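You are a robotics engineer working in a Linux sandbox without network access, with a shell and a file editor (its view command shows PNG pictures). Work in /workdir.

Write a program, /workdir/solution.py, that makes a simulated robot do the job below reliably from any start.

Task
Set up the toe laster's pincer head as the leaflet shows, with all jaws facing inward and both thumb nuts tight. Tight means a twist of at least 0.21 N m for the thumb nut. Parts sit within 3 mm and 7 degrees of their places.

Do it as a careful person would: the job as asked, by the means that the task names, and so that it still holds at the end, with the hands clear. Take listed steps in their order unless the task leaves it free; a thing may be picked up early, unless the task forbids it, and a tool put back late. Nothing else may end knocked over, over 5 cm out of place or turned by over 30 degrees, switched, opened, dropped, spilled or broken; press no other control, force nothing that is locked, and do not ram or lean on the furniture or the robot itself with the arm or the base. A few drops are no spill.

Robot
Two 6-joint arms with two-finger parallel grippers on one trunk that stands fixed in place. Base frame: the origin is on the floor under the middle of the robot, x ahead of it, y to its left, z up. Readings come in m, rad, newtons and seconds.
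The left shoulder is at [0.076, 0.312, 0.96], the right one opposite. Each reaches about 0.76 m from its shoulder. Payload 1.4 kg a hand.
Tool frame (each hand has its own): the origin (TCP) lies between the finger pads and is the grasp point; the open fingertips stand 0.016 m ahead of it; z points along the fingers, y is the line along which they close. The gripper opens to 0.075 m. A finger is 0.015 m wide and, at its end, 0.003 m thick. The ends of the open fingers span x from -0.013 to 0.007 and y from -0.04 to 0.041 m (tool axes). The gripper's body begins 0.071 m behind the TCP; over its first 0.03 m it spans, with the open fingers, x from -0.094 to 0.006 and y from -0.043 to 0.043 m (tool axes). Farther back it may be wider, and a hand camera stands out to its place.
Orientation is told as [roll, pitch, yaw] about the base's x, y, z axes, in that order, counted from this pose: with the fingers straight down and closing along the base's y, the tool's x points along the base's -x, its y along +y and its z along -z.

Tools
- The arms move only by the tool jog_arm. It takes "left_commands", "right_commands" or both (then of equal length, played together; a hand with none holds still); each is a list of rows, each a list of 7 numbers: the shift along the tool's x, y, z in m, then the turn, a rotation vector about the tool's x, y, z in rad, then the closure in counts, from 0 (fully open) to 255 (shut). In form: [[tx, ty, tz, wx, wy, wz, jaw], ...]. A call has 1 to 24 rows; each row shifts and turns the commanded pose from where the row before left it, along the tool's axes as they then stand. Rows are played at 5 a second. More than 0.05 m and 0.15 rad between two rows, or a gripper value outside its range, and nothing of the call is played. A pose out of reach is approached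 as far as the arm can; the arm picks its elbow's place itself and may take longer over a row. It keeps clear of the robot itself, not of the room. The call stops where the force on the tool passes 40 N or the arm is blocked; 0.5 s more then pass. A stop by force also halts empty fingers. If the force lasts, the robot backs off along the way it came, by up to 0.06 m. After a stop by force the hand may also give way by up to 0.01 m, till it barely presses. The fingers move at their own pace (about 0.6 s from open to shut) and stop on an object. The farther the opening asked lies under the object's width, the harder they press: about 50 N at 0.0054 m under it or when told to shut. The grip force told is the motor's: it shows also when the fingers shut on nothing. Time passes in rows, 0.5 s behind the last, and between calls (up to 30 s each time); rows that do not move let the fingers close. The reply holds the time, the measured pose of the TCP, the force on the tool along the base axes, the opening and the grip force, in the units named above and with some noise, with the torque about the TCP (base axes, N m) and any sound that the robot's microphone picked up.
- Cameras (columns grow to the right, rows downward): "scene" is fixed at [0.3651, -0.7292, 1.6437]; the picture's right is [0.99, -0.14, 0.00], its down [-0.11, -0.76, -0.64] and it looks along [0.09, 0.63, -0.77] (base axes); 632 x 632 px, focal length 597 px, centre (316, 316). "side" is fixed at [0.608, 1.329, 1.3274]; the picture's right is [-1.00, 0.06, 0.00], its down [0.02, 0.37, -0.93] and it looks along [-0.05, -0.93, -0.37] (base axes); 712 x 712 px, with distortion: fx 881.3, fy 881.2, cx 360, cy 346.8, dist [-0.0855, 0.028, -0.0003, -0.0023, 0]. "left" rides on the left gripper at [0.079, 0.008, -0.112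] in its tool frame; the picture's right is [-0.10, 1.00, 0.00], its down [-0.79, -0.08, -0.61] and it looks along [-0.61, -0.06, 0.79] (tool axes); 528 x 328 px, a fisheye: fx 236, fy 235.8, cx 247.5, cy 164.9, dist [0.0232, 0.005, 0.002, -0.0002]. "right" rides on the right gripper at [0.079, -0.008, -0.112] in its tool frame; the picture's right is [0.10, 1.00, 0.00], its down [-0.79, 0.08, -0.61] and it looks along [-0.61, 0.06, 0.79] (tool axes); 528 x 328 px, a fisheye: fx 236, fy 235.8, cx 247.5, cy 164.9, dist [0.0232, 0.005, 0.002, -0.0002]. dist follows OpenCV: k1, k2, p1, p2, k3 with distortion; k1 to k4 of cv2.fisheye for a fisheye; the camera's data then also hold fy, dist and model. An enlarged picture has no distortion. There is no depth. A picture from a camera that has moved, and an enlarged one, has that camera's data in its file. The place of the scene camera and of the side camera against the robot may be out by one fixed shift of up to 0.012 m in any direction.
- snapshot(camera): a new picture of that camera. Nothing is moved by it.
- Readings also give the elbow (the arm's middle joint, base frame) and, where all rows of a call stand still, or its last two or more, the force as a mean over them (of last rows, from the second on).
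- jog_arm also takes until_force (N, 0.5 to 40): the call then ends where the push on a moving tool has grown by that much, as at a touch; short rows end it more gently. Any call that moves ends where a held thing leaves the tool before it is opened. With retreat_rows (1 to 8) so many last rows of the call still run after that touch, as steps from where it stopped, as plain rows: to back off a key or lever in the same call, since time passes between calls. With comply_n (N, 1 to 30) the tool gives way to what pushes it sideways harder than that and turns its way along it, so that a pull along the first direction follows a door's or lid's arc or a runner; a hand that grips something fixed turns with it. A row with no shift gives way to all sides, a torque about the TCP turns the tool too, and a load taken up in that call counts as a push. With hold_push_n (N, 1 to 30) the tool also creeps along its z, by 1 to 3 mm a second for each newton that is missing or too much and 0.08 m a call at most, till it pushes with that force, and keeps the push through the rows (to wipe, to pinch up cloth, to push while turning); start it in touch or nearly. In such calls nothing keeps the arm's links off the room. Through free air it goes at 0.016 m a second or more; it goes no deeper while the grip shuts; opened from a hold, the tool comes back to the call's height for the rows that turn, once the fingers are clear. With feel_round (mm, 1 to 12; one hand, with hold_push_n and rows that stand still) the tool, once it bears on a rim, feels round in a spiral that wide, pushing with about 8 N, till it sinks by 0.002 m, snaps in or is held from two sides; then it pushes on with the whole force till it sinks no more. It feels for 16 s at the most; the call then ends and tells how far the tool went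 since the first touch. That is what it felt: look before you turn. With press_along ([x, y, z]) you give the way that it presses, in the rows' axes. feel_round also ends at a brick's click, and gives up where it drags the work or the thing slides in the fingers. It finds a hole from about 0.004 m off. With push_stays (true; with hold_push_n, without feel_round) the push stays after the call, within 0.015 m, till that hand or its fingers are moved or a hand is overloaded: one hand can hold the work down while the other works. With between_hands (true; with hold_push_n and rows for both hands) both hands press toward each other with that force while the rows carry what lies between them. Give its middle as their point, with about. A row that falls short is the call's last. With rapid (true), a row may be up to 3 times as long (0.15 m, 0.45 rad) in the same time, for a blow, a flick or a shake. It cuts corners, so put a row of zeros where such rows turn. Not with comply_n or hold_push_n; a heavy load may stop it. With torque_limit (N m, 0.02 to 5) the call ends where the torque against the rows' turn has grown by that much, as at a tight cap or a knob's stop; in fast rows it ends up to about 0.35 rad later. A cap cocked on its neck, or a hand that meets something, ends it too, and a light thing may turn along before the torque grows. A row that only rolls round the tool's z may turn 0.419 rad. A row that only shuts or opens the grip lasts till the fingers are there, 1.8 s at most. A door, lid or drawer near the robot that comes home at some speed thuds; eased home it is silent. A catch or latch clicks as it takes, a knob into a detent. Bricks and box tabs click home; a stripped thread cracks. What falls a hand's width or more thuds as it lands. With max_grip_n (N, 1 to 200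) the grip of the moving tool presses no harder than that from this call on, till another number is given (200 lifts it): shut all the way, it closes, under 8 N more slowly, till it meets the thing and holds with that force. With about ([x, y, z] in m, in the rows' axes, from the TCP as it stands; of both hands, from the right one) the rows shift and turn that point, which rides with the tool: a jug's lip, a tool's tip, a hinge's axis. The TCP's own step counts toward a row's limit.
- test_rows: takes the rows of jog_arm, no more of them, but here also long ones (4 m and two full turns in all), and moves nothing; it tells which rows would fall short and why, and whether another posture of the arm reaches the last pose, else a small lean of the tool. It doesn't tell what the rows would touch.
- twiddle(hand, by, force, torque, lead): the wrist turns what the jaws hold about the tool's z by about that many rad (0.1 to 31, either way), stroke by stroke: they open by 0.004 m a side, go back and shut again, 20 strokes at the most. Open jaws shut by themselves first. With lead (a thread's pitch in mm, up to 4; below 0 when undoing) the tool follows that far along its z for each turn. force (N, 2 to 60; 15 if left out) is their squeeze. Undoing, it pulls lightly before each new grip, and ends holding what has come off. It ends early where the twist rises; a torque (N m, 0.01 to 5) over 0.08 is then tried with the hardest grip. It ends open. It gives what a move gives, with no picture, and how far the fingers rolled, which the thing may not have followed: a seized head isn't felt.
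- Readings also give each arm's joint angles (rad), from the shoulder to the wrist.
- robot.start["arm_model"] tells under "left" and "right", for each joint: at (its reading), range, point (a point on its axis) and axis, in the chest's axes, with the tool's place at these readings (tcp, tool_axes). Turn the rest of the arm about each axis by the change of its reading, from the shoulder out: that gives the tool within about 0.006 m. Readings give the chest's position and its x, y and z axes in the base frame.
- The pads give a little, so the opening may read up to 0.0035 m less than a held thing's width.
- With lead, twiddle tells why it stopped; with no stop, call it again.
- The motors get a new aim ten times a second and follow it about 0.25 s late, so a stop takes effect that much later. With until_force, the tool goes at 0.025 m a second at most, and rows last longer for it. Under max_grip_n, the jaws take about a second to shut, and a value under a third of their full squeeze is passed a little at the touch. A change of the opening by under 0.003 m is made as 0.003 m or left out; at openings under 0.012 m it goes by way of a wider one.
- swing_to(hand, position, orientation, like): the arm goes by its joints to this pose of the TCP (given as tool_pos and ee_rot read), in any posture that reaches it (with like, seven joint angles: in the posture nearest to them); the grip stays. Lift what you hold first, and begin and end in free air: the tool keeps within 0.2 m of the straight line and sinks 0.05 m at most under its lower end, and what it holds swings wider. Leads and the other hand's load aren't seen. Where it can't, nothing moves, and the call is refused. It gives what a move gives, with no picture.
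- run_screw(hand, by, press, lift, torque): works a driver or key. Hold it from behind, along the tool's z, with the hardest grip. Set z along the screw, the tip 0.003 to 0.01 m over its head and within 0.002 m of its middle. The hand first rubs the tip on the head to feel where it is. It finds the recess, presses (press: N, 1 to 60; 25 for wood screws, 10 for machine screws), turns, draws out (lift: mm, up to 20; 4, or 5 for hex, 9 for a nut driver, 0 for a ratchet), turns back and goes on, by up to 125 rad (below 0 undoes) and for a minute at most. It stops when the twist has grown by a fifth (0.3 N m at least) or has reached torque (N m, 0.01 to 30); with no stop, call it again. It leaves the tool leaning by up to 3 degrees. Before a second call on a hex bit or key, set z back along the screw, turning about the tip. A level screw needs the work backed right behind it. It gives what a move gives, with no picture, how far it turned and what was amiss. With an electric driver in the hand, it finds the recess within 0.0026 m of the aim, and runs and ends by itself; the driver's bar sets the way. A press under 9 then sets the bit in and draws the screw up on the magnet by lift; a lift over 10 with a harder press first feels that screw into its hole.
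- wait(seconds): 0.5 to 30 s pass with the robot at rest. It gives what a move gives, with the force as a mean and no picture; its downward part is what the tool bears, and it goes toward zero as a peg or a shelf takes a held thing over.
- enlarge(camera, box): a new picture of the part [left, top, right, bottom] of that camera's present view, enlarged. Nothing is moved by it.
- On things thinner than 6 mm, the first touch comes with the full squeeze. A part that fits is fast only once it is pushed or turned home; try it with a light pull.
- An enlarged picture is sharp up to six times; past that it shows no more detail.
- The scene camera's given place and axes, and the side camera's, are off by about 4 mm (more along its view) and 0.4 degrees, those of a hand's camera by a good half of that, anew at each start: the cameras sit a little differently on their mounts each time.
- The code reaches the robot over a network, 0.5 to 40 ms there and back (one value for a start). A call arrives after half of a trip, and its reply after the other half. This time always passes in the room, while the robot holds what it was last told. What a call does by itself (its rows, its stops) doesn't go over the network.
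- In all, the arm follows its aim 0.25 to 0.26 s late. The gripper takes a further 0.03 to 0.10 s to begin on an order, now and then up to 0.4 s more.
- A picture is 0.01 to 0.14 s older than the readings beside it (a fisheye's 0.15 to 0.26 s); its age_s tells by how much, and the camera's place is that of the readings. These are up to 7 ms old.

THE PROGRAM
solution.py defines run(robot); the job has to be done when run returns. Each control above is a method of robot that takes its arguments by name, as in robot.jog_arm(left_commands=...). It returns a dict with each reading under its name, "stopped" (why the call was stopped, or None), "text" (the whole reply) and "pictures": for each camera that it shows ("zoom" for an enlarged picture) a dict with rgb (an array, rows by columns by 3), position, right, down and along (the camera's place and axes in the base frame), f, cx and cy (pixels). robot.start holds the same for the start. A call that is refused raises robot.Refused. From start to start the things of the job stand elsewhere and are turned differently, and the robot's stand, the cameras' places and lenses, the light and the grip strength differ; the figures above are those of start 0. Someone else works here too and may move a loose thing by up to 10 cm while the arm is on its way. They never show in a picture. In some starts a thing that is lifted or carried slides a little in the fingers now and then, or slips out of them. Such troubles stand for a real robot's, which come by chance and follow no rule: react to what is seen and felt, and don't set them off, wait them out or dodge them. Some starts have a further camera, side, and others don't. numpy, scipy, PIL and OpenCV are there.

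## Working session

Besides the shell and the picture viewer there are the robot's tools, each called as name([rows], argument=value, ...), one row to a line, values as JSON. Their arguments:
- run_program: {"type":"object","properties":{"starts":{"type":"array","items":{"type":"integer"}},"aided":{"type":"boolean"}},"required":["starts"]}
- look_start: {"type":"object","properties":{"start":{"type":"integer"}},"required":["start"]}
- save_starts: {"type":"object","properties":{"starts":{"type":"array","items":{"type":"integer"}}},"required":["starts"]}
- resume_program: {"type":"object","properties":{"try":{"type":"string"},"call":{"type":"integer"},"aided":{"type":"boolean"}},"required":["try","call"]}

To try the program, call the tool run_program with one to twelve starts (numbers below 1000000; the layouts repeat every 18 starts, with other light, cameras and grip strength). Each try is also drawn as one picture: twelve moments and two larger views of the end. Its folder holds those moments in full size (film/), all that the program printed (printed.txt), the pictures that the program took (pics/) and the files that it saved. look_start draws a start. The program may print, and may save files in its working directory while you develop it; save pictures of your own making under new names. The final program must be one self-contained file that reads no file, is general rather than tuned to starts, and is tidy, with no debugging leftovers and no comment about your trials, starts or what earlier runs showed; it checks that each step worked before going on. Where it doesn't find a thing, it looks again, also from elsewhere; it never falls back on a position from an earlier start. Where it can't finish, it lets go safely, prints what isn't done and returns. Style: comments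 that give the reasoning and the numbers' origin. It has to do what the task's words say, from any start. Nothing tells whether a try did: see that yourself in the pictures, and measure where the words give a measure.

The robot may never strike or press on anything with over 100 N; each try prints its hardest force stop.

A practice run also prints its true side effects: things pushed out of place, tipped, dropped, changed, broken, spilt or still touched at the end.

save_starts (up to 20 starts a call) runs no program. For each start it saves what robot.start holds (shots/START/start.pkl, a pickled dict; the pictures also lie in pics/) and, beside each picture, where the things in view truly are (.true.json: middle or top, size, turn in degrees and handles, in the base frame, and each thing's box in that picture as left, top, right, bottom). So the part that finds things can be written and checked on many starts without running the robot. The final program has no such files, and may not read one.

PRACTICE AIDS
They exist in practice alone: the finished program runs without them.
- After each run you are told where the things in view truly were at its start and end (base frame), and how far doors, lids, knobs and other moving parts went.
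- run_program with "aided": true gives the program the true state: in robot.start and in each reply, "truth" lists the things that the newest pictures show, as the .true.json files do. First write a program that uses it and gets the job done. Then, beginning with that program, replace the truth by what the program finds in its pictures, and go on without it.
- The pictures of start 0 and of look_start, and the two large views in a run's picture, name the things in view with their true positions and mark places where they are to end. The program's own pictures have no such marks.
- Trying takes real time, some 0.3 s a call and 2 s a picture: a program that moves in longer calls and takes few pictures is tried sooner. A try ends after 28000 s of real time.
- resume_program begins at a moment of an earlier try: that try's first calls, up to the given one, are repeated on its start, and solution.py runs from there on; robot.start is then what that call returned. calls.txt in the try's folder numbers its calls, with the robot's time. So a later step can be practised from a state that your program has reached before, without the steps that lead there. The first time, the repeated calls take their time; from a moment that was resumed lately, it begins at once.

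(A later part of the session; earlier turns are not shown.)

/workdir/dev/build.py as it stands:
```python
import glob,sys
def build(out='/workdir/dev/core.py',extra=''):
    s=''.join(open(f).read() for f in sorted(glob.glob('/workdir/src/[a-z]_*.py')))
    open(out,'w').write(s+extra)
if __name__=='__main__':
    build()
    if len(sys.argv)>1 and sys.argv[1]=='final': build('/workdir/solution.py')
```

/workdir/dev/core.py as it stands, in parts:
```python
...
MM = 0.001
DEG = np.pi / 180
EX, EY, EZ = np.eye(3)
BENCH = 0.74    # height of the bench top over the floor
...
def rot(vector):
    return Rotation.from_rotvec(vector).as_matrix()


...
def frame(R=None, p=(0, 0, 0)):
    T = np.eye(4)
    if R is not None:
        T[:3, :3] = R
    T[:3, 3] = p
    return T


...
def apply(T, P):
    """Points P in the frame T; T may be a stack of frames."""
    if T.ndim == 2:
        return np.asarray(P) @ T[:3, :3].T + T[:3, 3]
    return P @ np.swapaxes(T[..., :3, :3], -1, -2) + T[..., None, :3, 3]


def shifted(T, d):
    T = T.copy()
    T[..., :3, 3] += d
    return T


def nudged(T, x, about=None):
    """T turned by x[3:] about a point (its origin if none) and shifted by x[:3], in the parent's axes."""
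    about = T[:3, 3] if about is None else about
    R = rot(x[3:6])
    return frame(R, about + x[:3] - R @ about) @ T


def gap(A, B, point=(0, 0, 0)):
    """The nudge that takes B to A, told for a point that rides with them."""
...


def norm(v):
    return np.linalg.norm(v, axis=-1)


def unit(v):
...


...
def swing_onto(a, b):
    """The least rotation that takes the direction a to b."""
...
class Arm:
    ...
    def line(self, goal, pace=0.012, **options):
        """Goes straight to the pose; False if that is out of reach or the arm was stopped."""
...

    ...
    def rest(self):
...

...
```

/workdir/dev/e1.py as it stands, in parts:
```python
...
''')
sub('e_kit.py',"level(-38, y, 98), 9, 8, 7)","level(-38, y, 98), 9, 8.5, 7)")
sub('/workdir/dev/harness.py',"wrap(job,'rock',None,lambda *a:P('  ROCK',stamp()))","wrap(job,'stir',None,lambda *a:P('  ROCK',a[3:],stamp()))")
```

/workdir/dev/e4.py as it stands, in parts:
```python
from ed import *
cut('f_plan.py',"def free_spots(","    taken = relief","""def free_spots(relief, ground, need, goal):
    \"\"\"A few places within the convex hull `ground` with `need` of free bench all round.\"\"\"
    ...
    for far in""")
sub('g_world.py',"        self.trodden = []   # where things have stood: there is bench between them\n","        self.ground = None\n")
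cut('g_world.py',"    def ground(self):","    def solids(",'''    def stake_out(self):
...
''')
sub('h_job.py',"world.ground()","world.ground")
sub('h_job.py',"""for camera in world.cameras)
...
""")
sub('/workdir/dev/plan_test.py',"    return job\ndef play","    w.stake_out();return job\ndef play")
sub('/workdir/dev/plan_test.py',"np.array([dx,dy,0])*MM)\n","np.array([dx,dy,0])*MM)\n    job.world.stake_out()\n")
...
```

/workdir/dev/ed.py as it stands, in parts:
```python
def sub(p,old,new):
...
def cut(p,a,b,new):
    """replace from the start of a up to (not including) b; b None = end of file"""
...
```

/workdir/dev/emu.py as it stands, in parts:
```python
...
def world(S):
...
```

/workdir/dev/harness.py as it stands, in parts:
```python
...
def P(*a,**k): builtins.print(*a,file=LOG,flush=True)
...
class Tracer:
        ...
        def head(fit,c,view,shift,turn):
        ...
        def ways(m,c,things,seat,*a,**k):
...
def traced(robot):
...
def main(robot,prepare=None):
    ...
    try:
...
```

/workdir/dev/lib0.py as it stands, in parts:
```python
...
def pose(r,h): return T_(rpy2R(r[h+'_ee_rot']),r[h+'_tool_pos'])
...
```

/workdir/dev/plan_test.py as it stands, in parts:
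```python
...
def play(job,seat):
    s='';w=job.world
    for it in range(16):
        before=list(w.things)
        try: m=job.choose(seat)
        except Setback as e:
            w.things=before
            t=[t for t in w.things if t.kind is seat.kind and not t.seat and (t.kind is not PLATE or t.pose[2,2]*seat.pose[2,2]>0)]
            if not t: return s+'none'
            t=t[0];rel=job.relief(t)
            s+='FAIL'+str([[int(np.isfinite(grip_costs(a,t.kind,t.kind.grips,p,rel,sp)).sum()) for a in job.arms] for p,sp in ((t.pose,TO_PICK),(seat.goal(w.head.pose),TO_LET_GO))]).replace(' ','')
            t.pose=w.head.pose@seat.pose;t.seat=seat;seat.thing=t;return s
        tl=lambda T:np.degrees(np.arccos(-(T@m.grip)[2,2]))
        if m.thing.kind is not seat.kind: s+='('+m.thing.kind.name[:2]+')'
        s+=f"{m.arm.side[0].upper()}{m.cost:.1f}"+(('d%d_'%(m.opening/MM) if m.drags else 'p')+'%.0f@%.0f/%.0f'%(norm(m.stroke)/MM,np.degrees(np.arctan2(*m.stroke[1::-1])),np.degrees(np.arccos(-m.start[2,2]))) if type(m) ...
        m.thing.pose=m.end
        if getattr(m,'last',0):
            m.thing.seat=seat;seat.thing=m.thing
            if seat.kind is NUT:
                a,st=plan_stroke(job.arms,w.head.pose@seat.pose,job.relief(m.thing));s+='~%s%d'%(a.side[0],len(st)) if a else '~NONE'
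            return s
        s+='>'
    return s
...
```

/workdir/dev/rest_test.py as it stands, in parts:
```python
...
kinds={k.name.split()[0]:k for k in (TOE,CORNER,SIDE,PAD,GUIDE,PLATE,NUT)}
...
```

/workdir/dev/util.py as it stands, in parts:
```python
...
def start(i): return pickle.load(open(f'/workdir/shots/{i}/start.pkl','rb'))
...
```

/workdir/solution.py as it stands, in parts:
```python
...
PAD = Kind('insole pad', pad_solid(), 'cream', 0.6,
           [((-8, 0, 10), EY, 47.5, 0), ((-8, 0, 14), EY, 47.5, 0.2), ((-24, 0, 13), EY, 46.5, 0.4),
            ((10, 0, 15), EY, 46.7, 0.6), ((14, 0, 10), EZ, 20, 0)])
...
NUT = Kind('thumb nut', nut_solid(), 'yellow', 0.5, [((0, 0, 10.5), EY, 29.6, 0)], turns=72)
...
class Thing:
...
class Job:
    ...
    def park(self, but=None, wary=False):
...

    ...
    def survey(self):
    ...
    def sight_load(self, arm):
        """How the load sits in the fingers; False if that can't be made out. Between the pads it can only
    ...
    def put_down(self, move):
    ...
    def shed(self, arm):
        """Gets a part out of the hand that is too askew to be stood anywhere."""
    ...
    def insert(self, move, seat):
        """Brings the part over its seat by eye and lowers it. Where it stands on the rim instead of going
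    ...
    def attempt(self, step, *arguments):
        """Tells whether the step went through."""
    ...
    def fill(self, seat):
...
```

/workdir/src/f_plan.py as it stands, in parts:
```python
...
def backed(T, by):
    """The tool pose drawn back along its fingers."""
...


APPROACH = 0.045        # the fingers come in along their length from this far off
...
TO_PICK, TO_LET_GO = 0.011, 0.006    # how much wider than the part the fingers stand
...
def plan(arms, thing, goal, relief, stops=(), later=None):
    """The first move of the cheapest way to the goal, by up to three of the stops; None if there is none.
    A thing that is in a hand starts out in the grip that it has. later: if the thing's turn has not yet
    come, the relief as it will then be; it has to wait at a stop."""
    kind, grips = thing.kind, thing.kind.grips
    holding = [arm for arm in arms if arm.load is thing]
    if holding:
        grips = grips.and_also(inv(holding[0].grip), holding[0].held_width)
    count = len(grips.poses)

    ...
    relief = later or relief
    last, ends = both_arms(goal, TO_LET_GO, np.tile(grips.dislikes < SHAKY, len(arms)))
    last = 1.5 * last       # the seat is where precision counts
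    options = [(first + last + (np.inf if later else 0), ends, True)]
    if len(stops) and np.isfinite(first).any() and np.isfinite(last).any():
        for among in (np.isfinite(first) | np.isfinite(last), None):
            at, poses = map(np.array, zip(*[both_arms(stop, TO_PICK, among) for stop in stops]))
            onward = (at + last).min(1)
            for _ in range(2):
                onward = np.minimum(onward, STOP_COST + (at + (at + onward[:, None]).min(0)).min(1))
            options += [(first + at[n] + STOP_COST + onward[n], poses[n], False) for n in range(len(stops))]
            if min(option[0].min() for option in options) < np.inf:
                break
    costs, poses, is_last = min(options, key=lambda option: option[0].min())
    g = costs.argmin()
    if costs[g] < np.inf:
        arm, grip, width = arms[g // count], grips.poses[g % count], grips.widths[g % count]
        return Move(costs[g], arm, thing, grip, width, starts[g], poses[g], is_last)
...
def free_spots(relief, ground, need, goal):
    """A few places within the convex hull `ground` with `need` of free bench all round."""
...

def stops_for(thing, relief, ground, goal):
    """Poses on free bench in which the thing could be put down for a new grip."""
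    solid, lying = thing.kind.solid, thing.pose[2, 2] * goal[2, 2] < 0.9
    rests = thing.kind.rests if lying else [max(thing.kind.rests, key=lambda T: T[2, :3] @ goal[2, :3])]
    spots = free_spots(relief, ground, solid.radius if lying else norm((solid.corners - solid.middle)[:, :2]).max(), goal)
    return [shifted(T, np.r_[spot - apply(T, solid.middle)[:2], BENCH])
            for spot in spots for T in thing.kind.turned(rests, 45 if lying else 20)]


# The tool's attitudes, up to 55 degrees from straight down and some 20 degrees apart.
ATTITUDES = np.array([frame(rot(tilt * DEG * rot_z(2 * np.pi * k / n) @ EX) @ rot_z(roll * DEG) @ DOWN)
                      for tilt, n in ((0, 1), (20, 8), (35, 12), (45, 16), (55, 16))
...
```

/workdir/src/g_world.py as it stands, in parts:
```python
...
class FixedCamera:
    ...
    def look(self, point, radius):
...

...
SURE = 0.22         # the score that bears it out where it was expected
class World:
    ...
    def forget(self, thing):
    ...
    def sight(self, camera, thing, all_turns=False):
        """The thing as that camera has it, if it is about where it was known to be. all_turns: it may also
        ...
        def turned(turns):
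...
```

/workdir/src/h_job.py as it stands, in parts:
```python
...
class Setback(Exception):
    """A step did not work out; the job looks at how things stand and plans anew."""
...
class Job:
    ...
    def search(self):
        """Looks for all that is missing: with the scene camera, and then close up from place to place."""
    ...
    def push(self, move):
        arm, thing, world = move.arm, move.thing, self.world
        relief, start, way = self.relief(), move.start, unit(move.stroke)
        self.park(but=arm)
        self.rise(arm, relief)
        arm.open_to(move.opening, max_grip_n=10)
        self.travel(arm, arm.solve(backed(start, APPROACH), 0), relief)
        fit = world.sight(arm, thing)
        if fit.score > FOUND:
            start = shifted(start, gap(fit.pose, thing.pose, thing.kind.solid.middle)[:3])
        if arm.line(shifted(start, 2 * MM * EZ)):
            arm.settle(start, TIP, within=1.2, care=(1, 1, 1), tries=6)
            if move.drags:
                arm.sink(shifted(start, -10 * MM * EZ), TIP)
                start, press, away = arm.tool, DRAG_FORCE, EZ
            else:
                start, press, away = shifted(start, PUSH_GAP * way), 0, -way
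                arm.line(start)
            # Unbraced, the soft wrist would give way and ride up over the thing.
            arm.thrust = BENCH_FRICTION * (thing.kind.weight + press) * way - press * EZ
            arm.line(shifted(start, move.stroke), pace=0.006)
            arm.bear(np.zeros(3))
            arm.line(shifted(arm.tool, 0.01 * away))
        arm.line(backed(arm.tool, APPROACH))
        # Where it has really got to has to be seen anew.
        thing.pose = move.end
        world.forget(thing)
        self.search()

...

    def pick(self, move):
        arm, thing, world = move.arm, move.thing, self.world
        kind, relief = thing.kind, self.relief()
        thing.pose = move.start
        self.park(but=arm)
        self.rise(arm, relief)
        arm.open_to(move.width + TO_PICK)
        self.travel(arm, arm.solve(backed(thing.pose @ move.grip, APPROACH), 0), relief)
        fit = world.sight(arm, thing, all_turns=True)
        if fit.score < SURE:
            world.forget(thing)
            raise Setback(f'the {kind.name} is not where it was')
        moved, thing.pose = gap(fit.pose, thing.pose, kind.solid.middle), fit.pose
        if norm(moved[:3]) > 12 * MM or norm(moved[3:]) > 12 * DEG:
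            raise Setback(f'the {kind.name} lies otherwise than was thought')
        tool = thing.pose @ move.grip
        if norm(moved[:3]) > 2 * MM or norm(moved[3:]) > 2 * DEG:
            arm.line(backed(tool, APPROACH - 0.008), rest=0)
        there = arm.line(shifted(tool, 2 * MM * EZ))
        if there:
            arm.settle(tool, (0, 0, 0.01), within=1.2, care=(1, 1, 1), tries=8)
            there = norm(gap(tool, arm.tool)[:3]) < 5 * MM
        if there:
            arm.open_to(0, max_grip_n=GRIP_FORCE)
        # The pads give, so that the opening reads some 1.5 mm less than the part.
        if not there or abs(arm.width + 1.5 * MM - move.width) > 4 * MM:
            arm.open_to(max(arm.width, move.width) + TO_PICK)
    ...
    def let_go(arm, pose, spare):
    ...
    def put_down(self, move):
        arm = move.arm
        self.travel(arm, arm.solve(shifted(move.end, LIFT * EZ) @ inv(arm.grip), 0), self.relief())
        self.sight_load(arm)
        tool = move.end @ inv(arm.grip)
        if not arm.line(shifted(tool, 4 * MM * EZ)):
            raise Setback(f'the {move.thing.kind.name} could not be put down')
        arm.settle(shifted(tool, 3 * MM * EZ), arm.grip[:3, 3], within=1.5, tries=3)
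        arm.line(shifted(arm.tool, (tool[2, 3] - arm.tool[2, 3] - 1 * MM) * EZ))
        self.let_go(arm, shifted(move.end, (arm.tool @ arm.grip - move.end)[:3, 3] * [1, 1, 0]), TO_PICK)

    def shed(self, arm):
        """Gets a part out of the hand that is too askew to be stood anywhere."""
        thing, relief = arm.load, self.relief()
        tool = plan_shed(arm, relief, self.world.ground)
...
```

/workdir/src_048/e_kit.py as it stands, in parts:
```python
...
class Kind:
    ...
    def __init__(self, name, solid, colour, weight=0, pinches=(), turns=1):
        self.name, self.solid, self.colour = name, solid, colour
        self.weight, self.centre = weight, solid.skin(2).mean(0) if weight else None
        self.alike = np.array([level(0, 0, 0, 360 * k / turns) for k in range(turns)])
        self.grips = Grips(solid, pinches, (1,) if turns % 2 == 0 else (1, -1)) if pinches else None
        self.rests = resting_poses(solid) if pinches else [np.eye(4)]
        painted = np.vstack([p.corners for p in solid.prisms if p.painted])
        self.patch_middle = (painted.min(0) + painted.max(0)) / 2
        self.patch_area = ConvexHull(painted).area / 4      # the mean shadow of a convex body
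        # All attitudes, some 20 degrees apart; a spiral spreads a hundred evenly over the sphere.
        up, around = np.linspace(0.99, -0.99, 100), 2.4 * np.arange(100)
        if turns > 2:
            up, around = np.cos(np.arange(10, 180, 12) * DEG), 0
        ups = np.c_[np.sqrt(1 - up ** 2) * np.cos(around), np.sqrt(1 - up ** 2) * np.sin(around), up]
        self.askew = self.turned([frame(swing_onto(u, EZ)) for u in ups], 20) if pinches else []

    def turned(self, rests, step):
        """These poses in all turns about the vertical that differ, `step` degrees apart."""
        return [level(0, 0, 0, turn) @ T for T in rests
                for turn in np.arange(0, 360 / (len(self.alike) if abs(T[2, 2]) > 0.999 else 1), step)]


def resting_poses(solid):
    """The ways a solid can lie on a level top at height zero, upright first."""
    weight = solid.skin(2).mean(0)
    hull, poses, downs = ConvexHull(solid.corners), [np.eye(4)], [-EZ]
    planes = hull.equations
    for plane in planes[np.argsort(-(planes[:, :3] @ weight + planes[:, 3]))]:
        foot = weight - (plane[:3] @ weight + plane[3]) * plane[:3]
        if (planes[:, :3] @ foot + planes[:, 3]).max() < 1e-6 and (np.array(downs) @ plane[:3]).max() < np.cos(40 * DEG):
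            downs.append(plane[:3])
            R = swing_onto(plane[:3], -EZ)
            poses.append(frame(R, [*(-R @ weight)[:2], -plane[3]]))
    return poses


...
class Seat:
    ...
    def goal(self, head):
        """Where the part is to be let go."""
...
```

View /workdir/view/m.jpg

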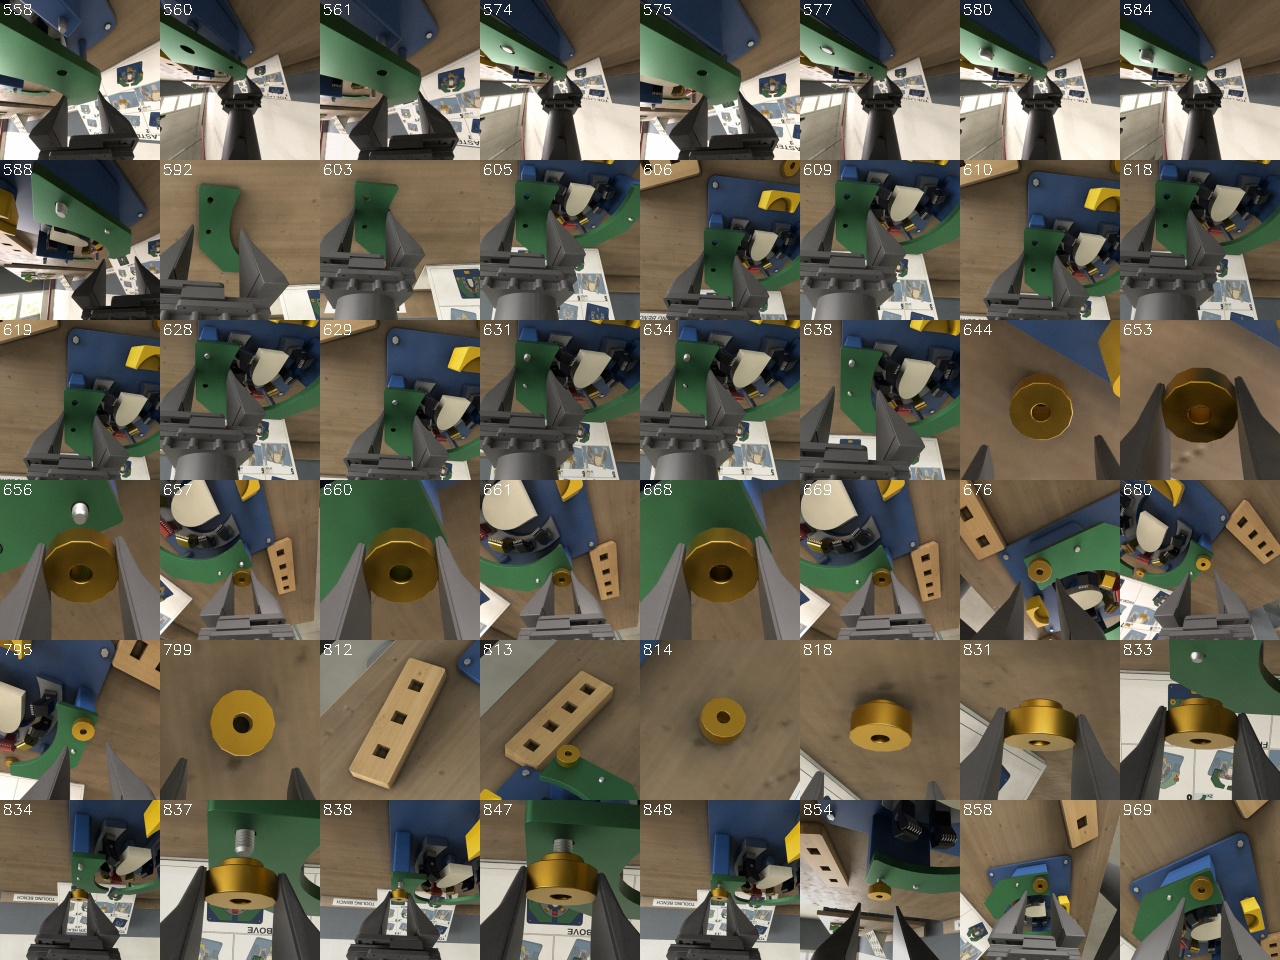

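View /workdir/runs/050_start328/pics/754_zoom.png

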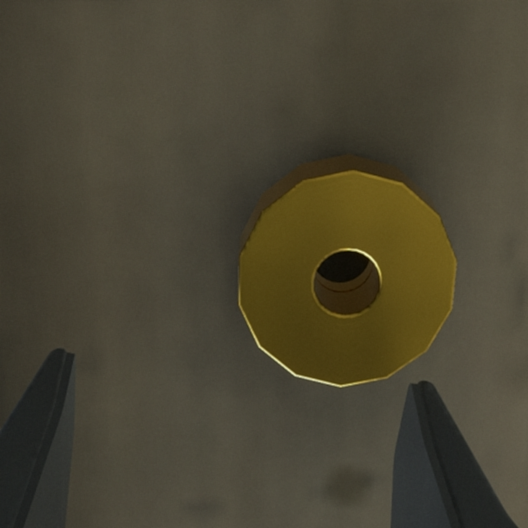

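```bash
cd /workdir; cp -r src src_050; cat dev/ed.py; sed -n 1706,1732p solution.py; sed -n 1758,1853p solution.py
```

```text
def sub(p,old,new):
    p='/workdir/src/'+p if '/' not in p else p
    s=open(p).read();assert s.count(old)>=1,(p,old);open(p,'w').write(s.replace(old,new))
def cut(p,a,b,new):
    """replace from the start of a up to (not including) b; b None = end of file"""
    p='/workdir/src/'+p if '/' not in p else p
    s=open(p).read();i=s.index(a);j=len(s) if b is None else s.index(b,i+1);open(p,'w').write(s[:i]+new+s[j:])
    # ---- loose things

    def sight(self, camera, thing, all_turns=False):
        """The thing as that camera has it, if it is about where it was known to be. all_turns: it may also
        have been taken for turned otherwise, as a pincer's front for its back."""
        kind = thing.kind
        view = camera.look(thing.middle, kind.solid.radius + 0.02)
        if view is None:
            return Fit(thing.pose)

        def turned(turns):
            return [nudged(thing.pose, np.r_[0, 0, 0, 0, 0, a * DEG], thing.middle) for a in turns]
        prior = leeway([20, 20, 2.5], [1, 1, 20]) if abs(thing.pose[2, 2]) > 0.995 else leeway(4, 4)
        fit = self.spot(view, kind, turned((0, -7, 7)), 14, thing, prior)
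        if len(kind.alike) > 2:
            fit.pose = fit.pose @ level(0, 0, 0, heading(inv(fit.pose) @ thing.pose) / DEG)
        elif all_turns:
            other = self.spot(view, kind, turned(range(20, 341, 10)), 14, thing, prior)
            fit = other if other.score > 1.1 * fit.score else fit
        return fit

    def in_plain_view(self, camera, thing):
        """Would most of the thing show to that fixed camera, if it were there?"""
        view = camera.look(thing.middle, thing.kind.solid.radius + 0.02)
        return bool(view) and view.share_shown(thing.kind.solid, thing.pose, self.screens(view, thing)) > 0.7

    def patches(self, view, kinds):
        return [uv for _, uv in sorted(ranked, key=lambda pair: -pair[0])]

    def identify(self, view, kind, poses, ray, relief, prior, keep):
        """The best fit of a kind whose colour lies on that line of sight. Each of the poses is slid along
        that line till it rests on what is there."""
        if not len(poses):
            return Fit(np.eye(4))
        poses, skin = np.array(poses), kind.solid.skin(7)
        poses[:, :3, 3] = relief.meets(view.pose[:3, 3], ray) - poses[:, :3, :3] @ kind.patch_middle
        for _ in range(3):
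            gaps = np.percentile(relief.over(apply(poses, skin)), 2, axis=1)
            poses[:, :3, 3] -= gaps[:, None] * ray / ray[2]
        return self.spot(view, kind, list(poses), 4 + 600 * kind.solid.radius, prior=prior, keep=keep)

    def could_rest(self, fit):
        """Does it lie on something, and if it is not flat on the bench, is there something to lean on?"""
        P, relief = apply(fit.pose, fit.kind.solid.skin(4)), Relief(self.solids())
        lowest = np.percentile(relief.over(P), 1)
        flat = max(T[2, :3] @ fit.pose[2, :3] for T in fit.kind.rests) > np.cos(7 * DEG) and abs(P[:, 2].min() - BENCH) < 4 * MM
        return flat or (-12 * MM < lowest < 4 * MM and P[:, 2].min() < HEAD_TOP
                        and not Relief(self.solids(), 0).clear(P, (6, 5)))

    def examine(self, view, kinds, ray):
        """Which of the kinds lies on that line of sight, and how? Most things stand upright on the bench.
        Only a hand camera is near enough to tell the height of one that doesn't, by its size."""
        bench, relief, loose = Relief([]), Relief(self.solids()), leeway(6, 10)
        trials = [(lambda kind: kind.turned(kind.rests[:1], 6 if kind.solid.radius > 0.07 else 15), bench, ON_BENCH, 5),
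                  (lambda kind: kind.turned(kind.rests[1:], 6 if kind.solid.radius > 0.07 else 15), bench, ON_BENCH, 5)]
        if view.camera in self.arms:
            trials += [(lambda kind: kind.turned(kind.rests, 15), relief, loose, 6),
                       (lambda kind: kind.askew, relief, loose, 16)]
        best = Fit(np.eye(4))
        for poses, ground, prior, keep in trials:
            for kind in kinds if best.score < 0.62 else ():
                fit = self.identify(view, kind, poses(kind), ray, ground, prior, keep)
                if prior is loose and fit.score:
                    fit = self.spot(view, kind, [fit.pose], 1, prior=loose)
                # Freedom to tilt makes any fit a little better, so it has to win clearly.
                if fit.score > best.score * (1.1 if prior is loose else 1) and self.could_rest(fit):
                    best = fit
        return best

    def scan(self, view):
        """Looks closely at the patches in the picture that have the colour of a missing thing."""
        for colour in ('wood', 'green', 'cream', 'red', 'yellow', 'black'):
            if colour == 'black':
                self.scan_holders(view.camera)
            tried = []
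            # From afar, a black patch is best taken for a pincer in a holder while one of those is missing.
            while len(tried) < 3 and not (colour == 'black' and HOLDER in self.missing() and view.camera not in self.arms):
                kinds = [kind for kind in self.missing() if kind.colour == colour]
                patches = [uv for uv in (kinds and self.patches(view, kinds)) if all(norm(uv - t) > 4 for t in tried)]
                if not patches:
                    break
                ray = view.rays(patches[0])
                at = Relief(self.solids()).meets(view.pose[:3, 3], ray)
                close = view.camera.look(at, 1.5 * max(kind.solid.radius for kind in kinds) + 0.01)
                fit = self.examine(close, kinds, ray) if close else Fit(np.eye(4))
                if fit.score > FOUND and (view.camera in self.arms or fit.pose[2, 2] > 0.99 or fit.kind is PLATE):
                    self.things.append(Thing(fit.kind, fit.pose))
                else:
                    tried.append(patches[0])
                    self.leads.append((colour, at, 0.3 + 3 * fit.score))
        shown = view.within(view.project(BENCH_CELLS), 20) & ~hidden(BENCH_CELLS, view.pose[:3, 3], self.screens(view))
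        self.unseen[shown] *= 0.2

    def likeliest_place(self):
        """Where to look next for what is missing: at a lead, or on bench that no picture has shown."""
        colours = [kind.colour for kind in self.missing()]
        self.leads = sorted((lead for lead in self.leads if lead[0] in colours), key=lambda lead: lead[2])
        # Parts are laid out round the head, where the arms reach.
        reach = np.min([norm((BENCH_CELLS - shoulder(side))[:, :2]) for side in MIRROR], 0)
        odds = self.unseen * ramp(reach, 0.72, 0.55) * (Relief(self.solids()).over(BENCH_CELLS) > 0)
        odds *= ramp(norm(BENCH_CELLS - self.head.middle), 0.62, 0.2)
        around = np.exp(-norm(BENCH_CELLS[:, None] - BENCH_CELLS) ** 2 / 0.06 ** 2) @ odds * (odds > 0.3 * odds.max())
        if self.leads and self.leads[-1][2] > min(around.max() / 4, 0.9):
            at = self.leads[-1][1]
            self.leads = [lead for lead in self.leads if norm(lead[1] - at) > 0.05]
            return at
        self.unseen[around.argmax()] *= 0.2
        return BENCH_CELLS[around.argmax()]

    def scan_holders(self, camera):
        """The side pincers stand in a row, one behind the other, so their patches tell little; their
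        shape is tried all along the holders' middle lines."""
        for holder in [t for t in self.things if t.kind is HOLDER]:
            view = SIDE in self.missing() and camera.look(holder.middle + 0.03 * EZ, 0.11)
            while view and SIDE in self.missing():
                poses = [holder.pose @ level(0, y, IN_HOLDER, turn) for y in range(-80, 81, 5) for turn in (0, 180)]
                poses = [T for T in poses if all(norm((t.pose - T)[:2, 3]) > 0.025 for t in self.things if t.kind is SIDE)]
                fit = self.spot(view, SIDE, poses, 2, prior=IN_SOCKET, keep=6)
                if fit.score < 0.9 * FOUND:
                    break
                self.things.append(Thing(SIDE, fit.pose))
```

```bash
cd /workdir/dev; export OMP_NUM_THREADS=1 OPENBLAS_NUM_THREADS=1; python3 - <<'E'
from ed import *
sub('e_kit.py',"self.rests = resting_poses(solid) if pinches","self.rests = resting_poses(solid, self.alike) if pinches")
sub('e_kit.py','''def resting_poses(solid):
    """The ways a solid can lie on a level top at height zero, upright first."""''','''    def is_flat(self, pose, within):
        """Is that pose within so many degrees of one of the rests?"""
        return max(((T @ self.alike)[:, 2, :3] @ pose[2, :3]).max() for T in self.rests) > np.cos(within * DEG)

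    def leaning(self, top):
        """The rests on a side, tipped toward that side of the solid by two thirds of what would topple
        them. Let go like that, the solid falls back onto the rest."""
        poses = []
        for T in [T for T in self.rests if abs(T[2, :3] @ top) < 0.5]:
            way, centre, corners = unit(T[:3, :3] @ top * [1, 1, 0]), apply(T, self.centre), apply(T, self.solid.corners)
            edge = max(corners[corners[:, 2] < 0.5 * MM], key=lambda corner: corner @ way)
            angle = 2 / 3 * np.arctan2((edge - centre) @ way, centre[2])
            # With less than 8 degrees, the third that is left would not cover the errors of the grip.
            poses += [nudged(T, np.r_[0, 0, 0, angle * np.cross(EZ, way)], edge)] * int(angle > 8 * DEG)
        return poses


def resting_poses(solid, alike):
    """The ways a solid can lie on a level top at height zero, upright first."""''')
sub('e_kit.py','''len(self.alike) if abs(T[2, 2]) > 0.999 else 1), step)]


    def is_flat''','''len(self.alike) if abs(T[2, 2]) > 0.999 else 1), step)]

    def is_flat''')
sub('e_kit.py',"            downs.append(plane[:3])\n","            downs += list(alike[:, :3, :3] @ plane[:3])\n")
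sub('g_world.py',"flat = max(T[2, :3] @ fit.pose[2, :3] for T in fit.kind.rests) > np.cos(7 * DEG) and","flat = fit.kind.is_flat(fit.pose, 7) and")
cut('f_plan.py','def stops_for(','\n\n\n','''def stops_for(thing, relief, ground, goal):
    """Poses on free bench in which the thing could be put down for a new grip."""
    kind, upright = thing.kind, thing.pose[2, 2] * goal[2, 2]
    solid, lying = kind.solid, upright < 0.9
    rests = kind.rests if lying else [max(kind.rests, key=lambda T: T[2, :3] @ goal[2, :3])]
    # Near the bench the hand can swing by barely a right angle, all of which it takes to stand a flat
    # thing on its side. One that is upside down may therefore be left to fall the last bit.
    rests = rests + (kind.leaning(goal[2, :3]) if upright < -0.5 else [])
    spots = free_spots(relief, ground, solid.radius if lying else norm((solid.corners - solid.middle)[:, :2]).max(), goal)
    return [shifted(T, np.r_[spot - apply(T, solid.middle)[:2], BENCH])
            for spot in spots for T in kind.turned(rests, 45 if len(rests) > 4 else 20)]''')
sub('f_plan.py',"by up to three of the stops","by up to four of the stops")
sub('f_plan.py',"            for _ in range(2):\n                onward","            for _ in range(3):\n                onward")
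sub('h_job.py','''        self.let_go(arm, shifted(move.end, (arm.tool @ arm.grip - move.end)[:3, 3] * [1, 1, 0]), TO_PICK)
''','''        self.let_go(arm, shifted(move.end, (arm.tool @ arm.grip - move.end)[:3, 3] * [1, 1, 0]), TO_PICK)
        if not move.thing.kind.is_flat(move.end, 3):        # it was left to fall: how it lies has to be seen
            self.world.forget(move.thing)
            self.search()
''')
cut('h_job.py',"        fit = world.sight(arm, thing, all_turns=True)\n","        there = arm.line(shifted(tool, 2 * MM * EZ))",'''        tool = self.line_up(move)
''')
sub('h_job.py','''    def pick(self, move):
''','''    def line_up(self, move):
        """Brings the hand in line with the thing as its own camera has it; gives the tool's pose for the grip."""
        arm, thing, kind = move.arm, move.thing, move.thing.kind
        for _ in range(3):
            fit = self.world.sight(arm, thing, all_turns=True)
            if fit.score < SURE:
                self.world.forget(thing)
                raise Setback(f'the {kind.name} is not where it was')
            moved, unplanned = (gap(fit.pose, T, kind.solid.middle) for T in (thing.pose, move.start))
            thing.pose, tool = fit.pose, fit.pose @ move.grip
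            if norm(unplanned[:3]) > 12 * MM or norm(unplanned[3:]) > 12 * DEG:
                raise Setback(f'the {kind.name} lies otherwise than was thought')
            # The fingers pass 5.5 mm either side of it; a step nearly as large is checked by another look.
            if norm(moved[:3]) < 4 * MM:
                break
            arm.line(backed(tool, APPROACH))
        if norm(moved[:3]) > 2 * MM or norm(moved[3:]) > 2 * DEG:
            arm.line(backed(tool, APPROACH - 0.008), rest=0)
        return tool

    def pick(self, move):
''')
sub('h_job.py','''        arm, thing, world = move.arm, move.thing, self.world
        kind, relief = thing.kind, self.relief()
''','''        arm, thing = move.arm, move.thing
        kind, relief = thing.kind, self.relief()
''')
E
python3 build.py; python3 dead.py; cat > /tmp/ed2.py <<'E'
from ed import *
sub('/workdir/dev/plan_test.py',"        m.thing.pose=m.end\n","""        m.thing.pose=m.end
        if type(m).__name__=='Move' and not m.last and not m.thing.kind.is_flat(m.end,3):
            k=m.thing.kind;s+='lean'
            ups=np.vstack([(T@k.alike)[:,2,:3] for T in k.rests]);up=ups[(ups@m.end[2,:3]).argmax()]
            T=frame(swing_onto(m.end[:3,:3]@up,EZ)@m.end[:3,:3],m.end[:3,3]);m.thing.pose=shifted(T,(BENCH-apply(T,k.solid.corners)[:,2].min())*EZ)
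""")
sub('/workdir/dev/plan_test.py',"range(16)","range(9)")
E
PYTHONPATH=. python3 /tmp/ed2.py; python3 -c "
from rest_test import *
for k,v in kinds.items(): print(k,len(v.rests),[np.degrees(np.arcsin(T[2,2])).round(1) for T in v.leaning(EZ)])"
(timeout 500 python3 rest_test.py 1 thumb:1:1:1:1:1:1:2:2 > /tmp/r1.txt 2>&1 &); timeout 500 python3 rest_test.py 28 insole:1:1:1:1:1:1 thumb:1:1:1 > /tmp/r2.txt 2>&1; sleep 30; cat /tmp/r1.txt /tmp/r2.txt
```

```text
never read: ['_', '__init__']
unused in hover {'head'}
unused in goes_in {'head'}
long lines []
toe 5 [np.float64(-23.0), np.float64(-37.6), np.float64(-18.8), np.float64(-18.8)]
corner 5 [np.float64(-28.9), np.float64(-28.9), np.float64(-27.4), np.float64(-38.5)]
side 5 [np.float64(-52.0), np.float64(-52.0), np.float64(-30.4), np.float64(-39.0)]
insole 5 [np.float64(-13.0), np.float64(-13.0), np.float64(-9.9)]
last 6 [np.float64(-37.7), np.float64(-35.1), np.float64(-24.1), np.float64(-24.1)]
wiper 5 []
thumb 3 [np.float64(-16.9)]
thumb 1 [-0. -0. -1.] L 2 [ 0.33 -0.09] R9.2/43lean>R2.5/60~r34 33s
thumb 1 [-0. -0. -1.] L 0 [0.4  0.09] L8.5/43lean>R2.1/40~r28 29s
thumb 1 [-0. -0. -1.] L 4 [ 0.47 -0.49] R8.8/44lean>L2.1/40~r34 36s
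thumb 1 [-0. -0. -1.] L 8 [ 0.36 -0.33] R9.2/43lean>L2.5/60~r34 31s
thumb 1 [-0. -0. -1.] L 3 [ 0.46 -0.42] R8.8/23lean>R2.1/40~r34 30s
thumb 1 [-0. -0. -1.] L 10 [0.49 0.17] L8.5/33lean>R2.1/40~r34 30s
thumb 2 [-0.7 -0.7  0. ] L 12 [ 0.43 -0.33] R2.5/60~r34 2s
thumb 2 [-0.7 -0.7  0. ] L 15 [ 0.41 -0.16] R4.2/70~r34 3s
insole 1 [ 0. -0. -1.] L 8 [0.43 0.15] L20.5/0>L17.0/40lean>L11.6/10>R8.5/30>R2.4/10 39s
insole 1 [ 0. -0. -1.] L 15 [0.45 0.27] L16.0/50lean>L10.1/0>L7.1/50>L1.8/10 23s
insole 1 [ 0. -0. -1.] L 14 [ 0.42 -0.4 ] R13.4/50lean>L6.9/50>R1.8/10 17s
insole 1 [ 0. -0. -1.] L 6 [0.53 0.16] L16.5/40lean>R9.4/30>R2.2/10 14s
insole 1 [ 0. -0. -1.] L 3 [0.49 0.14] L14.0/40>R8.4/30>R1.8/10 17s
insole 1 [ 0. -0. -1.] L 0 [0.69 0.25] L23.5/40>L18.1/50lean>L12.2/0>L9.2/50>R4.1/30 34s
thumb 1 [-0. -0. -1.] L 10 [0.48 0.06] L8.5/33lean>R2.2/40~l26 37s
thumb 1 [-0. -0. -1.] L 13 [0.36 0.23] L8.6/23lean>L2.1/40~l34 35s
thumb 1 [-0. -0. -1.] L 1 [0.46 0.31] L8.8/43lean>R2.5/60~r34 33s
```

```bash
cd /workdir/dev; export OMP_NUM_THREADS=1 OPENBLAS_NUM_THREADS=1; python3 - <<'E'
from ed import *
cut('e_kit.py','    def leaning(self, top):','\n\n\ndef resting_poses','''    def leaning(self, top):
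        """The rests on a side, tipped toward that end of the solid by half of what would topple them. Let
        go like that, the solid falls back onto the rest."""
        poses = []
        for T in [T for T in self.rests if abs(T[2, :3] @ top) < 0.5]:
            way, centre, corners = unit(T[:3, :3] @ top * [1, 1, 0]), apply(T, self.centre), apply(T, self.solid.corners)
            angle = 0.5 * np.arctan2(((corners[corners[:, 2] < 0.5 * MM] - centre) @ way).max(), centre[2])
            T = frame(rot(min(angle, 15 * DEG) * np.cross(EZ, way))) @ T
            # Under 6 degrees, the half that is left would not cover the errors of the grip.
            poses += [shifted(T, -apply(T, self.solid.corners)[:, 2].min() * EZ)] * int(angle > 6 * DEG)
        return poses''')
E
python3 build.py; python3 -c "
from rest_test import *
for k,v in kinds.items(): print(k,len(v.rests),[float(np.degrees(np.arcsin(T[2,2])).round(1)) for T in v.leaning(EZ)])"
(timeout 500 python3 rest_test.py 1 thumb:1:1:1:1:1:1 > /tmp/r1.txt 2>&1 &); timeout 500 python3 rest_test.py 28 insole:1:1:1:1:1:1 last:3:3 > /tmp/r2.txt 2>&1; sleep 20; cat /tmp/r1.txt /tmp/r2.txt; ls *.py; cat probe_full.py | cut -c1-200
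```

```text
toe 5 [-15.0, -7.2, -8.8, -8.8]
corner 5 [-12.6, -12.6, -15.0, -7.2]
side 5 [-15.1, -15.1, -15.0, -7.2]
insole 5 [-9.8, -9.8, -7.4]
last 6 [-15.0, -15.0, -15.0, -15.0]
wiper 5 []
thumb 3 [-12.7]
thumb 1 [-0. -0. -1.] L 2 [ 0.33 -0.09] R9.3/47lean>R2.5/60~r34 38s
thumb 1 [-0. -0. -1.] L 0 [0.4  0.09] L8.5/47lean>R2.1/40~r28 35s
thumb 1 [-0. -0. -1.] L 4 [ 0.47 -0.49] R8.5/47lean>L2.2/50~r34 40s
thumb 1 [-0. -0. -1.] L 8 [ 0.36 -0.33] R9.2/47lean>L2.5/60~r34 32s
thumb 1 [-0. -0. -1.] L 3 [ 0.46 -0.42] R9.6/27lean>R2.1/40~r34 32s
thumb 1 [-0. -0. -1.] L 10 [0.49 0.17] L8.5/47lean>R2.2/50~r34 33s
insole 1 [ 0. -0. -1.] L 8 [0.43 0.15] L20.5/0>L17.0/33lean>L11.6/10>R8.5/30>R2.4/10 46s
insole 1 [ 0. -0. -1.] L 15 [0.45 0.27] L16.1/53lean>L10.1/0>L7.1/50>L1.8/10 25s
insole 1 [ 0. -0. -1.] L 14 [ 0.42 -0.4 ] R13.4/53lean>L6.9/50>R1.8/10 19s
insole 1 [ 0. -0. -1.] L 6 [0.53 0.16] L16.5/43lean>R9.4/30>R2.2/10 19s
insole 1 [ 0. -0. -1.] L 3 [0.49 0.14] L14.0/40>R8.4/30>R1.8/10 18s
insole 1 [ 0. -0. -1.] L 0 [0.69 0.25] L23.5/40>L18.1/53lean>L12.2/0>L9.2/50>R4.1/30 40s
last 3 [ 0. -0. -1.] L 13 [0.29 0.25] L11.5/10>L7.6/40>L3.0/60 12s
last 3 [ 0. -0. -1.] L 6 [ 0.41 -0.46] R10.7/25lean>R6.4/0>L3.0/60 12s
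an_duck.py
an_feel.py
an_fine.py
an_ins.py
an_load.py
an_nut10.py
an_push.py
an_rake.py
an_skew.py
an_top.py
an_trunk.py
build.py
cal1.py
cal2.py
cal3.py
core.py
core_old.py
dead.py
e1.py
e2.py
e3.py
e4.py
e5.py
e6.py
ed.py
emu.py
fit_head.py
fit_head2.py
fit_parts.py
flip_test.py
geom_old.py
gtest.py
gtest2.py
gtest3.py
gtest4.py
hard.py
harness.py
lib0.py
mont.py
mv.py
pad_test.py
plan_test.py
plot.py
probe_drag.py
probe_full.py
probe_part.py
probe_trunk.py
rect.py
refit.py
rest_test.py
showlog.py
steps.py
steps2.py
steps3.py
steps4.py
survey_test.py
t.py
t11.py
t12.py
t13.py
t14.py
t15.py
t16.py
topview.py
truth.py
util.py
vis0.py
vm.py
import os
os.environ['OMP_NUM_THREADS']=os.environ['OPENBLAS_NUM_THREADS']='1'
import sys
sys.path.insert(0,'/workdir/dev')
from harness import *
def run(robot):
    main(robot)
```

```bash
cd /workdir/dev; cat harness.py | cut -c1-220; echo ------; cat probe_part.py | cut -c1-220; cat brief.sh
```

```text
from util import *
import traceback,builtins
LOG=None
def P(*a,**k): builtins.print(*a,file=LOG,flush=True)
def f(v,n=1): return '['+' '.join(('%.'+str(n)+'f')%x for x in v)+']'
def g6(x): return f(np.r_[x[:3]/MM,x[3:]/DEG])
def pos(T): return f(T[:3,3]/MM,0)+'y%.0f'%(heading(T)/DEG)+('' if T[2,2]>.998 else 'T%.0f'%np.degrees(np.arccos(T[2,2].clip(-1,1))))
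class Counting:
    def __init__(s,r): s.r=r;s.n=0;s.start=r.start;s.Refused=r.Refused;s.t=0
    def __getattr__(s,name):
        fn=getattr(s.r,name)
        def call(**k):
            s.n+=1;x=fn(**k);s.t=x.get('time',s.t)
            if x.get('stopped'): P('      STOP#%d'%s.n,name,x['stopped'][:150])
            for key in x:
                if 'out of reach' in key: P('      SHORT#%d'%s.n,key[:5],str(x[key])[:150])
            if 'sound' in x.get('text','').lower() or 'hear' in x.get('text','').lower(): P('      SOUND#%d'%s.n,[l for l in x['text'].split('\n') if 'sound' in l.lower() or 'hear' in l.lower()])
            return x
        return call
class Tracer:
    """dev-only wrappers: log and draw what the job does"""
    def __init__(s,job):
        s.job=job;s.n=0;s.t0=time.time();w=job.world;r=job.robot;s.last=None
        def wrap(obj,name,after=None,before=None):
            o=getattr(obj,name)
            def fn(*a,**k):
                c=before(*a,**k) if before else None
                x=o(*a,**k)
                if after: after(x,c,*a,**k)
                return x
            setattr(obj,name,fn)
        s.wrap=wrap
        def judged(fit,c,view,kind,_,screens): fit.view,fit.screens=view,screens;s.fits.append(fit)
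        s.fits=[];wrap(w,'judge',judged)
        def stamp(): return '#%d t%.0f r%.0f'%(r.n,r.t,time.time()-s.t0)
        def head(fit,c,view,shift,turn):
            if shift<5: s.last=(view,fit);P('    head m%.2f'%fit.match,fit.points,g6(gap(fit.pose,w.head.pose,HEAD.solid.middle)))
        wrap(w,'sight_head',head)
        def nearby(x,c,a):
            view,fit=s.last;img=draw(view,HEAD.solid,x,screens=w.screens(view,w.head))
            if a.load: draw(view,a.load.kind.solid,a.tool@a.grip,img,(0,0,255),screens=w.screens(view,a.load))
            P('     ',s.save(img))
        wrap(job,'head_nearby',nearby)
        def sight(fit,c,cam,thing,*a,**k):
            if cam in job.arms or fit.score<.4: P('    sight',thing.kind.name,s.show(fit),g6(gap(fit.pose,thing.pose,thing.kind.solid.middle)))
        wrap(w,'sight',sight)
        def load(x,g,arm):
            fits=[q for q in s.fits if np.allclose(q.pose,arm.tool@arm.grip,atol=1e-6)] or s.fits[:1]
            P('    load',s.show(fits[0]) if fits else '',g6(gap(arm.grip,g)),'w%.1f'%(arm.width/MM))
        wrap(job,'sight_load',load,lambda arm:(s.fits.clear(),arm.grip)[1])
        def scanned(x,before,view):
            new=[t for t in w.things if t not in before];img=draw(view,HEAD.solid,w.head.pose)
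            for t in w.things[1:]: draw(view,t.kind.solid,t.pose,img,(0,255,0) if t in new else (255,0,0),screens=w.screens(view,t))
            P('  scan',getattr(view.camera,'name',None) or view.camera.side,s.save(img),stamp(),'missing',[k.name for k in w.missing()])
            for t in new:
                fits=[q for q in s.fits if q.pose is t.pose];P('    +',t.kind.name,pos(t.pose),s.show(fits[0]) if fits and (view.camera in job.arms or fits[0].score<.5) else '')
        wrap(w,'scan',scanned,lambda view:(s.fits.clear(),list(w.things))[1])
        def ways(m,c,things,seat,*a,**k):
            if m is None: return P('  NO WAY',seat.kind.name,stamp())
            tl=lambda T:np.degrees(np.arccos(-(T@m.grip)[2,2]))
            P('  way',m.thing.kind.name,m.arm.side,'held' if m.arm.load else pos(m.start),'cost %.1f tilt %.0f>%.0f'%(m.cost,tl(m.start),tl(m.end)),'w%.0f'%(m.width/MM),'seat' if m.last else 'stop '+pos(m.end),stamp())
        wrap(job,'ways',ways)
        wrap(job,'push',None,lambda m:P('  PUSH',m.thing.kind.name,m.arm.side,pos(m.thing.pose),'->',pos(m.end),'cost %.1f'%m.cost,'tool',pos(m.start),stamp()))
        wrap(job,'shed',None,lambda arm:P('  SHED',stamp()))
        o_ins=job.inspect
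        def inspect(thing,seat,*a,**k):
            s.fits.clear()
            try: o_ins(thing,seat,*a,**k)
            finally:
                b=max(s.fits,key=lambda q:q.score,default=None)
                if b: P('   inspect',thing.kind.name,s.show(b),g6(gap(b.pose,w.head.pose@seat.pose,thing.kind.solid.middle)),stamp())
        job.inspect=inspect
        wrap(job,'gauge_arm',lambda x,c,arm:P('gauged',arm.side,x,pos(w.head.pose),f(arm.errors[24:27]/MM,0),f(arm.errors[:6]/DEG),stamp()))
        wrap(job,'stir',None,lambda *a,**k:P('  ROCK' if 'tilt' in k else '  FEEL',stamp()))
        wrap(job,'find_fixtures',lambda x,c:P('fixtures',pos(w.head.pose),pos(w.leaflet.pose),[h[0] for h in job.homes.values()],stamp()))
        wrap(job,'fill',None,lambda seat:P('FILL',seat.kind.name,stamp()))
        wrap(job,'prove_tight',lambda x,c,arm,*a:P('   prove',x,stamp()))
        for arm in job.arms: s.trace_arm(arm)
    def trace_arm(s,arm):
        for name in ('line','settle','sink'):
            def after(r,c,goal,*a,name=name,**k):
                pt=arm.grip[:3,3] if arm.load else (0,0,0)
                P('     ',name,int(bool(r)),g6(gap(goal,arm.tool,pt)),'F',f(arm.reply[arm.side+'_force'],0))
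            s.wrap(arm,name,after)
        def played(r,c,aims,rest=1,**k):
            if sys._getframe(2).f_code.co_name=='twist' or 'torque_limit' in k: P('       tz %.2f'%arm.reply[arm.side+'_torque'][2],len(aims),'w%.1f'%(arm.width/MM))
        s.wrap(arm,'play',played)
    def save(s,img):
        s.n+=1;cv2.imwrite('v%03d.jpg'%s.n,img);return 'v%03d'%s.n
    def show(s,fit):
        if not hasattr(fit,'view'): return 'nofit'
        return s.save(draw(fit.view,fit.kind.solid,fit.pose,screens=fit.screens))+' s%.2f m%.2f f%.2f n%d'%(fit.score,fit.match,fit.fill,fit.points)
def traced(robot):
    global LOG
    LOG=open('o.txt','w');core.print=P
    job=Job(Counting(robot));Tracer(job);return job
def main(robot,prepare=None):
    job=traced(robot)
    try:
        if prepare: prepare(job)
        job.run()
    except Exception: P(traceback.format_exc())
    P('END #%d t%.0f'%(job.robot.n,job.robot.t))
------
import os
os.environ['OMP_NUM_THREADS']=os.environ['OPENBLAS_NUM_THREADS']='1'
import sys
sys.path.insert(0,'/workdir/dev')
from harness import *
SEATS=[7,8,9,10]
def run(robot):
    data=[]
    def prepare(job):
        fill=job.fill;seats=job.world.seats
        job.fill=lambda seat:(fill(seat) or True) if seats.index(seat) in SEATS else True
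        job.foresee=lambda seat:None
        for arm in job.arms:
            for name in ('play','set_aim'):
                def fn(*a,o=getattr(arm,name),arm=arm,name=name,**k):
                    q0=arm.q;x=o(*a,**k)
                    data.append((arm.side,name,x,arm.aim.copy(),arm.q.copy(),q0,np.r_[arm.reply[arm.side+'_force'],arm.reply[arm.side+'_torque']],arm.load and arm.load.kind.name,arm.grip,arm.lag.copy(),k.get('rest',1)))
                    return x
                setattr(arm,name,fn)
    main(robot,prepare)
    pickle.dump(data,open('moves.pkl','wb'))
#!/bin/bash
# setbacks and outcome of runs
for d in "$@"; do echo "== $d"; grep -E 'Setback|STOP|SHORT|SOUND|PUSH|ROCK|SHED|NO WAY|Not done|set up|END|Traceback|Error|prove|^FILL' /workdir/runs/$d/o.txt | cut -c1-130 | awk '/^FILL/{f=$0;next}{if(f){print f;f=""};print}'; done
```

```bash
cd /workdir/dev; cat > probe_resume.py <<'E'
import os
os.environ['OMP_NUM_THREADS']=os.environ['OPENBLAS_NUM_THREADS']='1'
import sys
sys.path.insert(0,'/workdir/dev')
from harness import *
DONE=12
def run(robot):
    def prepare(job):
        w=job.world;ff=job.find_fixtures;fill=job.fill;ga=job.gauge_arm
        def reseat():
            for seat in w.seats[:DONE]: seat.thing.pose=w.head.pose@seat.pose
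        def find():
            ff()
            for seat in w.seats[:DONE]:
                t=Thing(seat.kind,w.head.pose@seat.pose);t.seat=seat;seat.thing=t;seat.tight=True;w.things.append(t)
        job.find_fixtures=find
        job.gauge_arm=lambda arm:(ga(arm),reseat())[0]
        job.fill=lambda seat:True if seat.done else fill(seat)
    main(robot,prepare)
E
cat > probe_flip.py <<'E'
import os
os.environ['OMP_NUM_THREADS']=os.environ['OPENBLAS_NUM_THREADS']='1'
import sys
sys.path.insert(0,'/workdir/dev')
from harness import *
class Fake:
    def __init__(s,kind,T): s.kind,s.T=kind,T
    def goal(s,head): return s.T
def bring(job,kind,keep,rest):
    w=job.world
    def step():
        thing=next(t for t in w.things if t.kind is kind and t not in keep)
        if not any(a.load for a in job.arms) and thing.pose[2,2]*rest[2,2]>0.99: return done.append(1)
        rel=job.relief(thing)
        spot=free_spots(rel,w.ground,kind.solid.radius+0.02,w.head.pose)[0]
        seat=Fake(kind,shifted(rest,np.r_[spot,BENCH]))
        arm=next((a for a in job.arms if a.load),None)
        if arm is None:
            move=job.ways([thing],seat)
            if move is None: raise Setback('no way')
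            arm=move.arm;arm.trying=move.start@move.grip;job.pick(move)
        move=job.ways([arm.load],seat) if job.sight_load(arm) else None
        if move is None: job.shed(arm);raise Setback('nowhere')
        job.put_down(move)
    done=[];bad=0
    P('FILL bring',kind.name,rest[2,2])
    for _ in range(9):
        if not job.attempt(step): bad+=1;job.attempt(job.recover)
        if done or bad>3: break
    P('   prove brought',bool(done),'setbacks',bad)
def run(robot):
    job=traced(robot)
    try:
        job.survey();w=job.world
        for kind,n in ((NUT,0),(NUT,1),(PAD,0)):
            ts=[t for t in w.things if t.kind is kind]
            keep=[] if kind is PAD else [ts[1]] if n==0 else [t for t in ts if t is not other]
            other=keep[0] if keep else None
            bring(job,kind,keep,kind.rests[1]);bring(job,kind,keep,kind.rests[0])
        job.park()
    except Exception: P(traceback.format_exc())
    P('END #%d t%.0f'%(job.robot.n,job.robot.t))
E
python3 build.py; cp probe_resume.py ../solution.py
```

```text
(no output)
```

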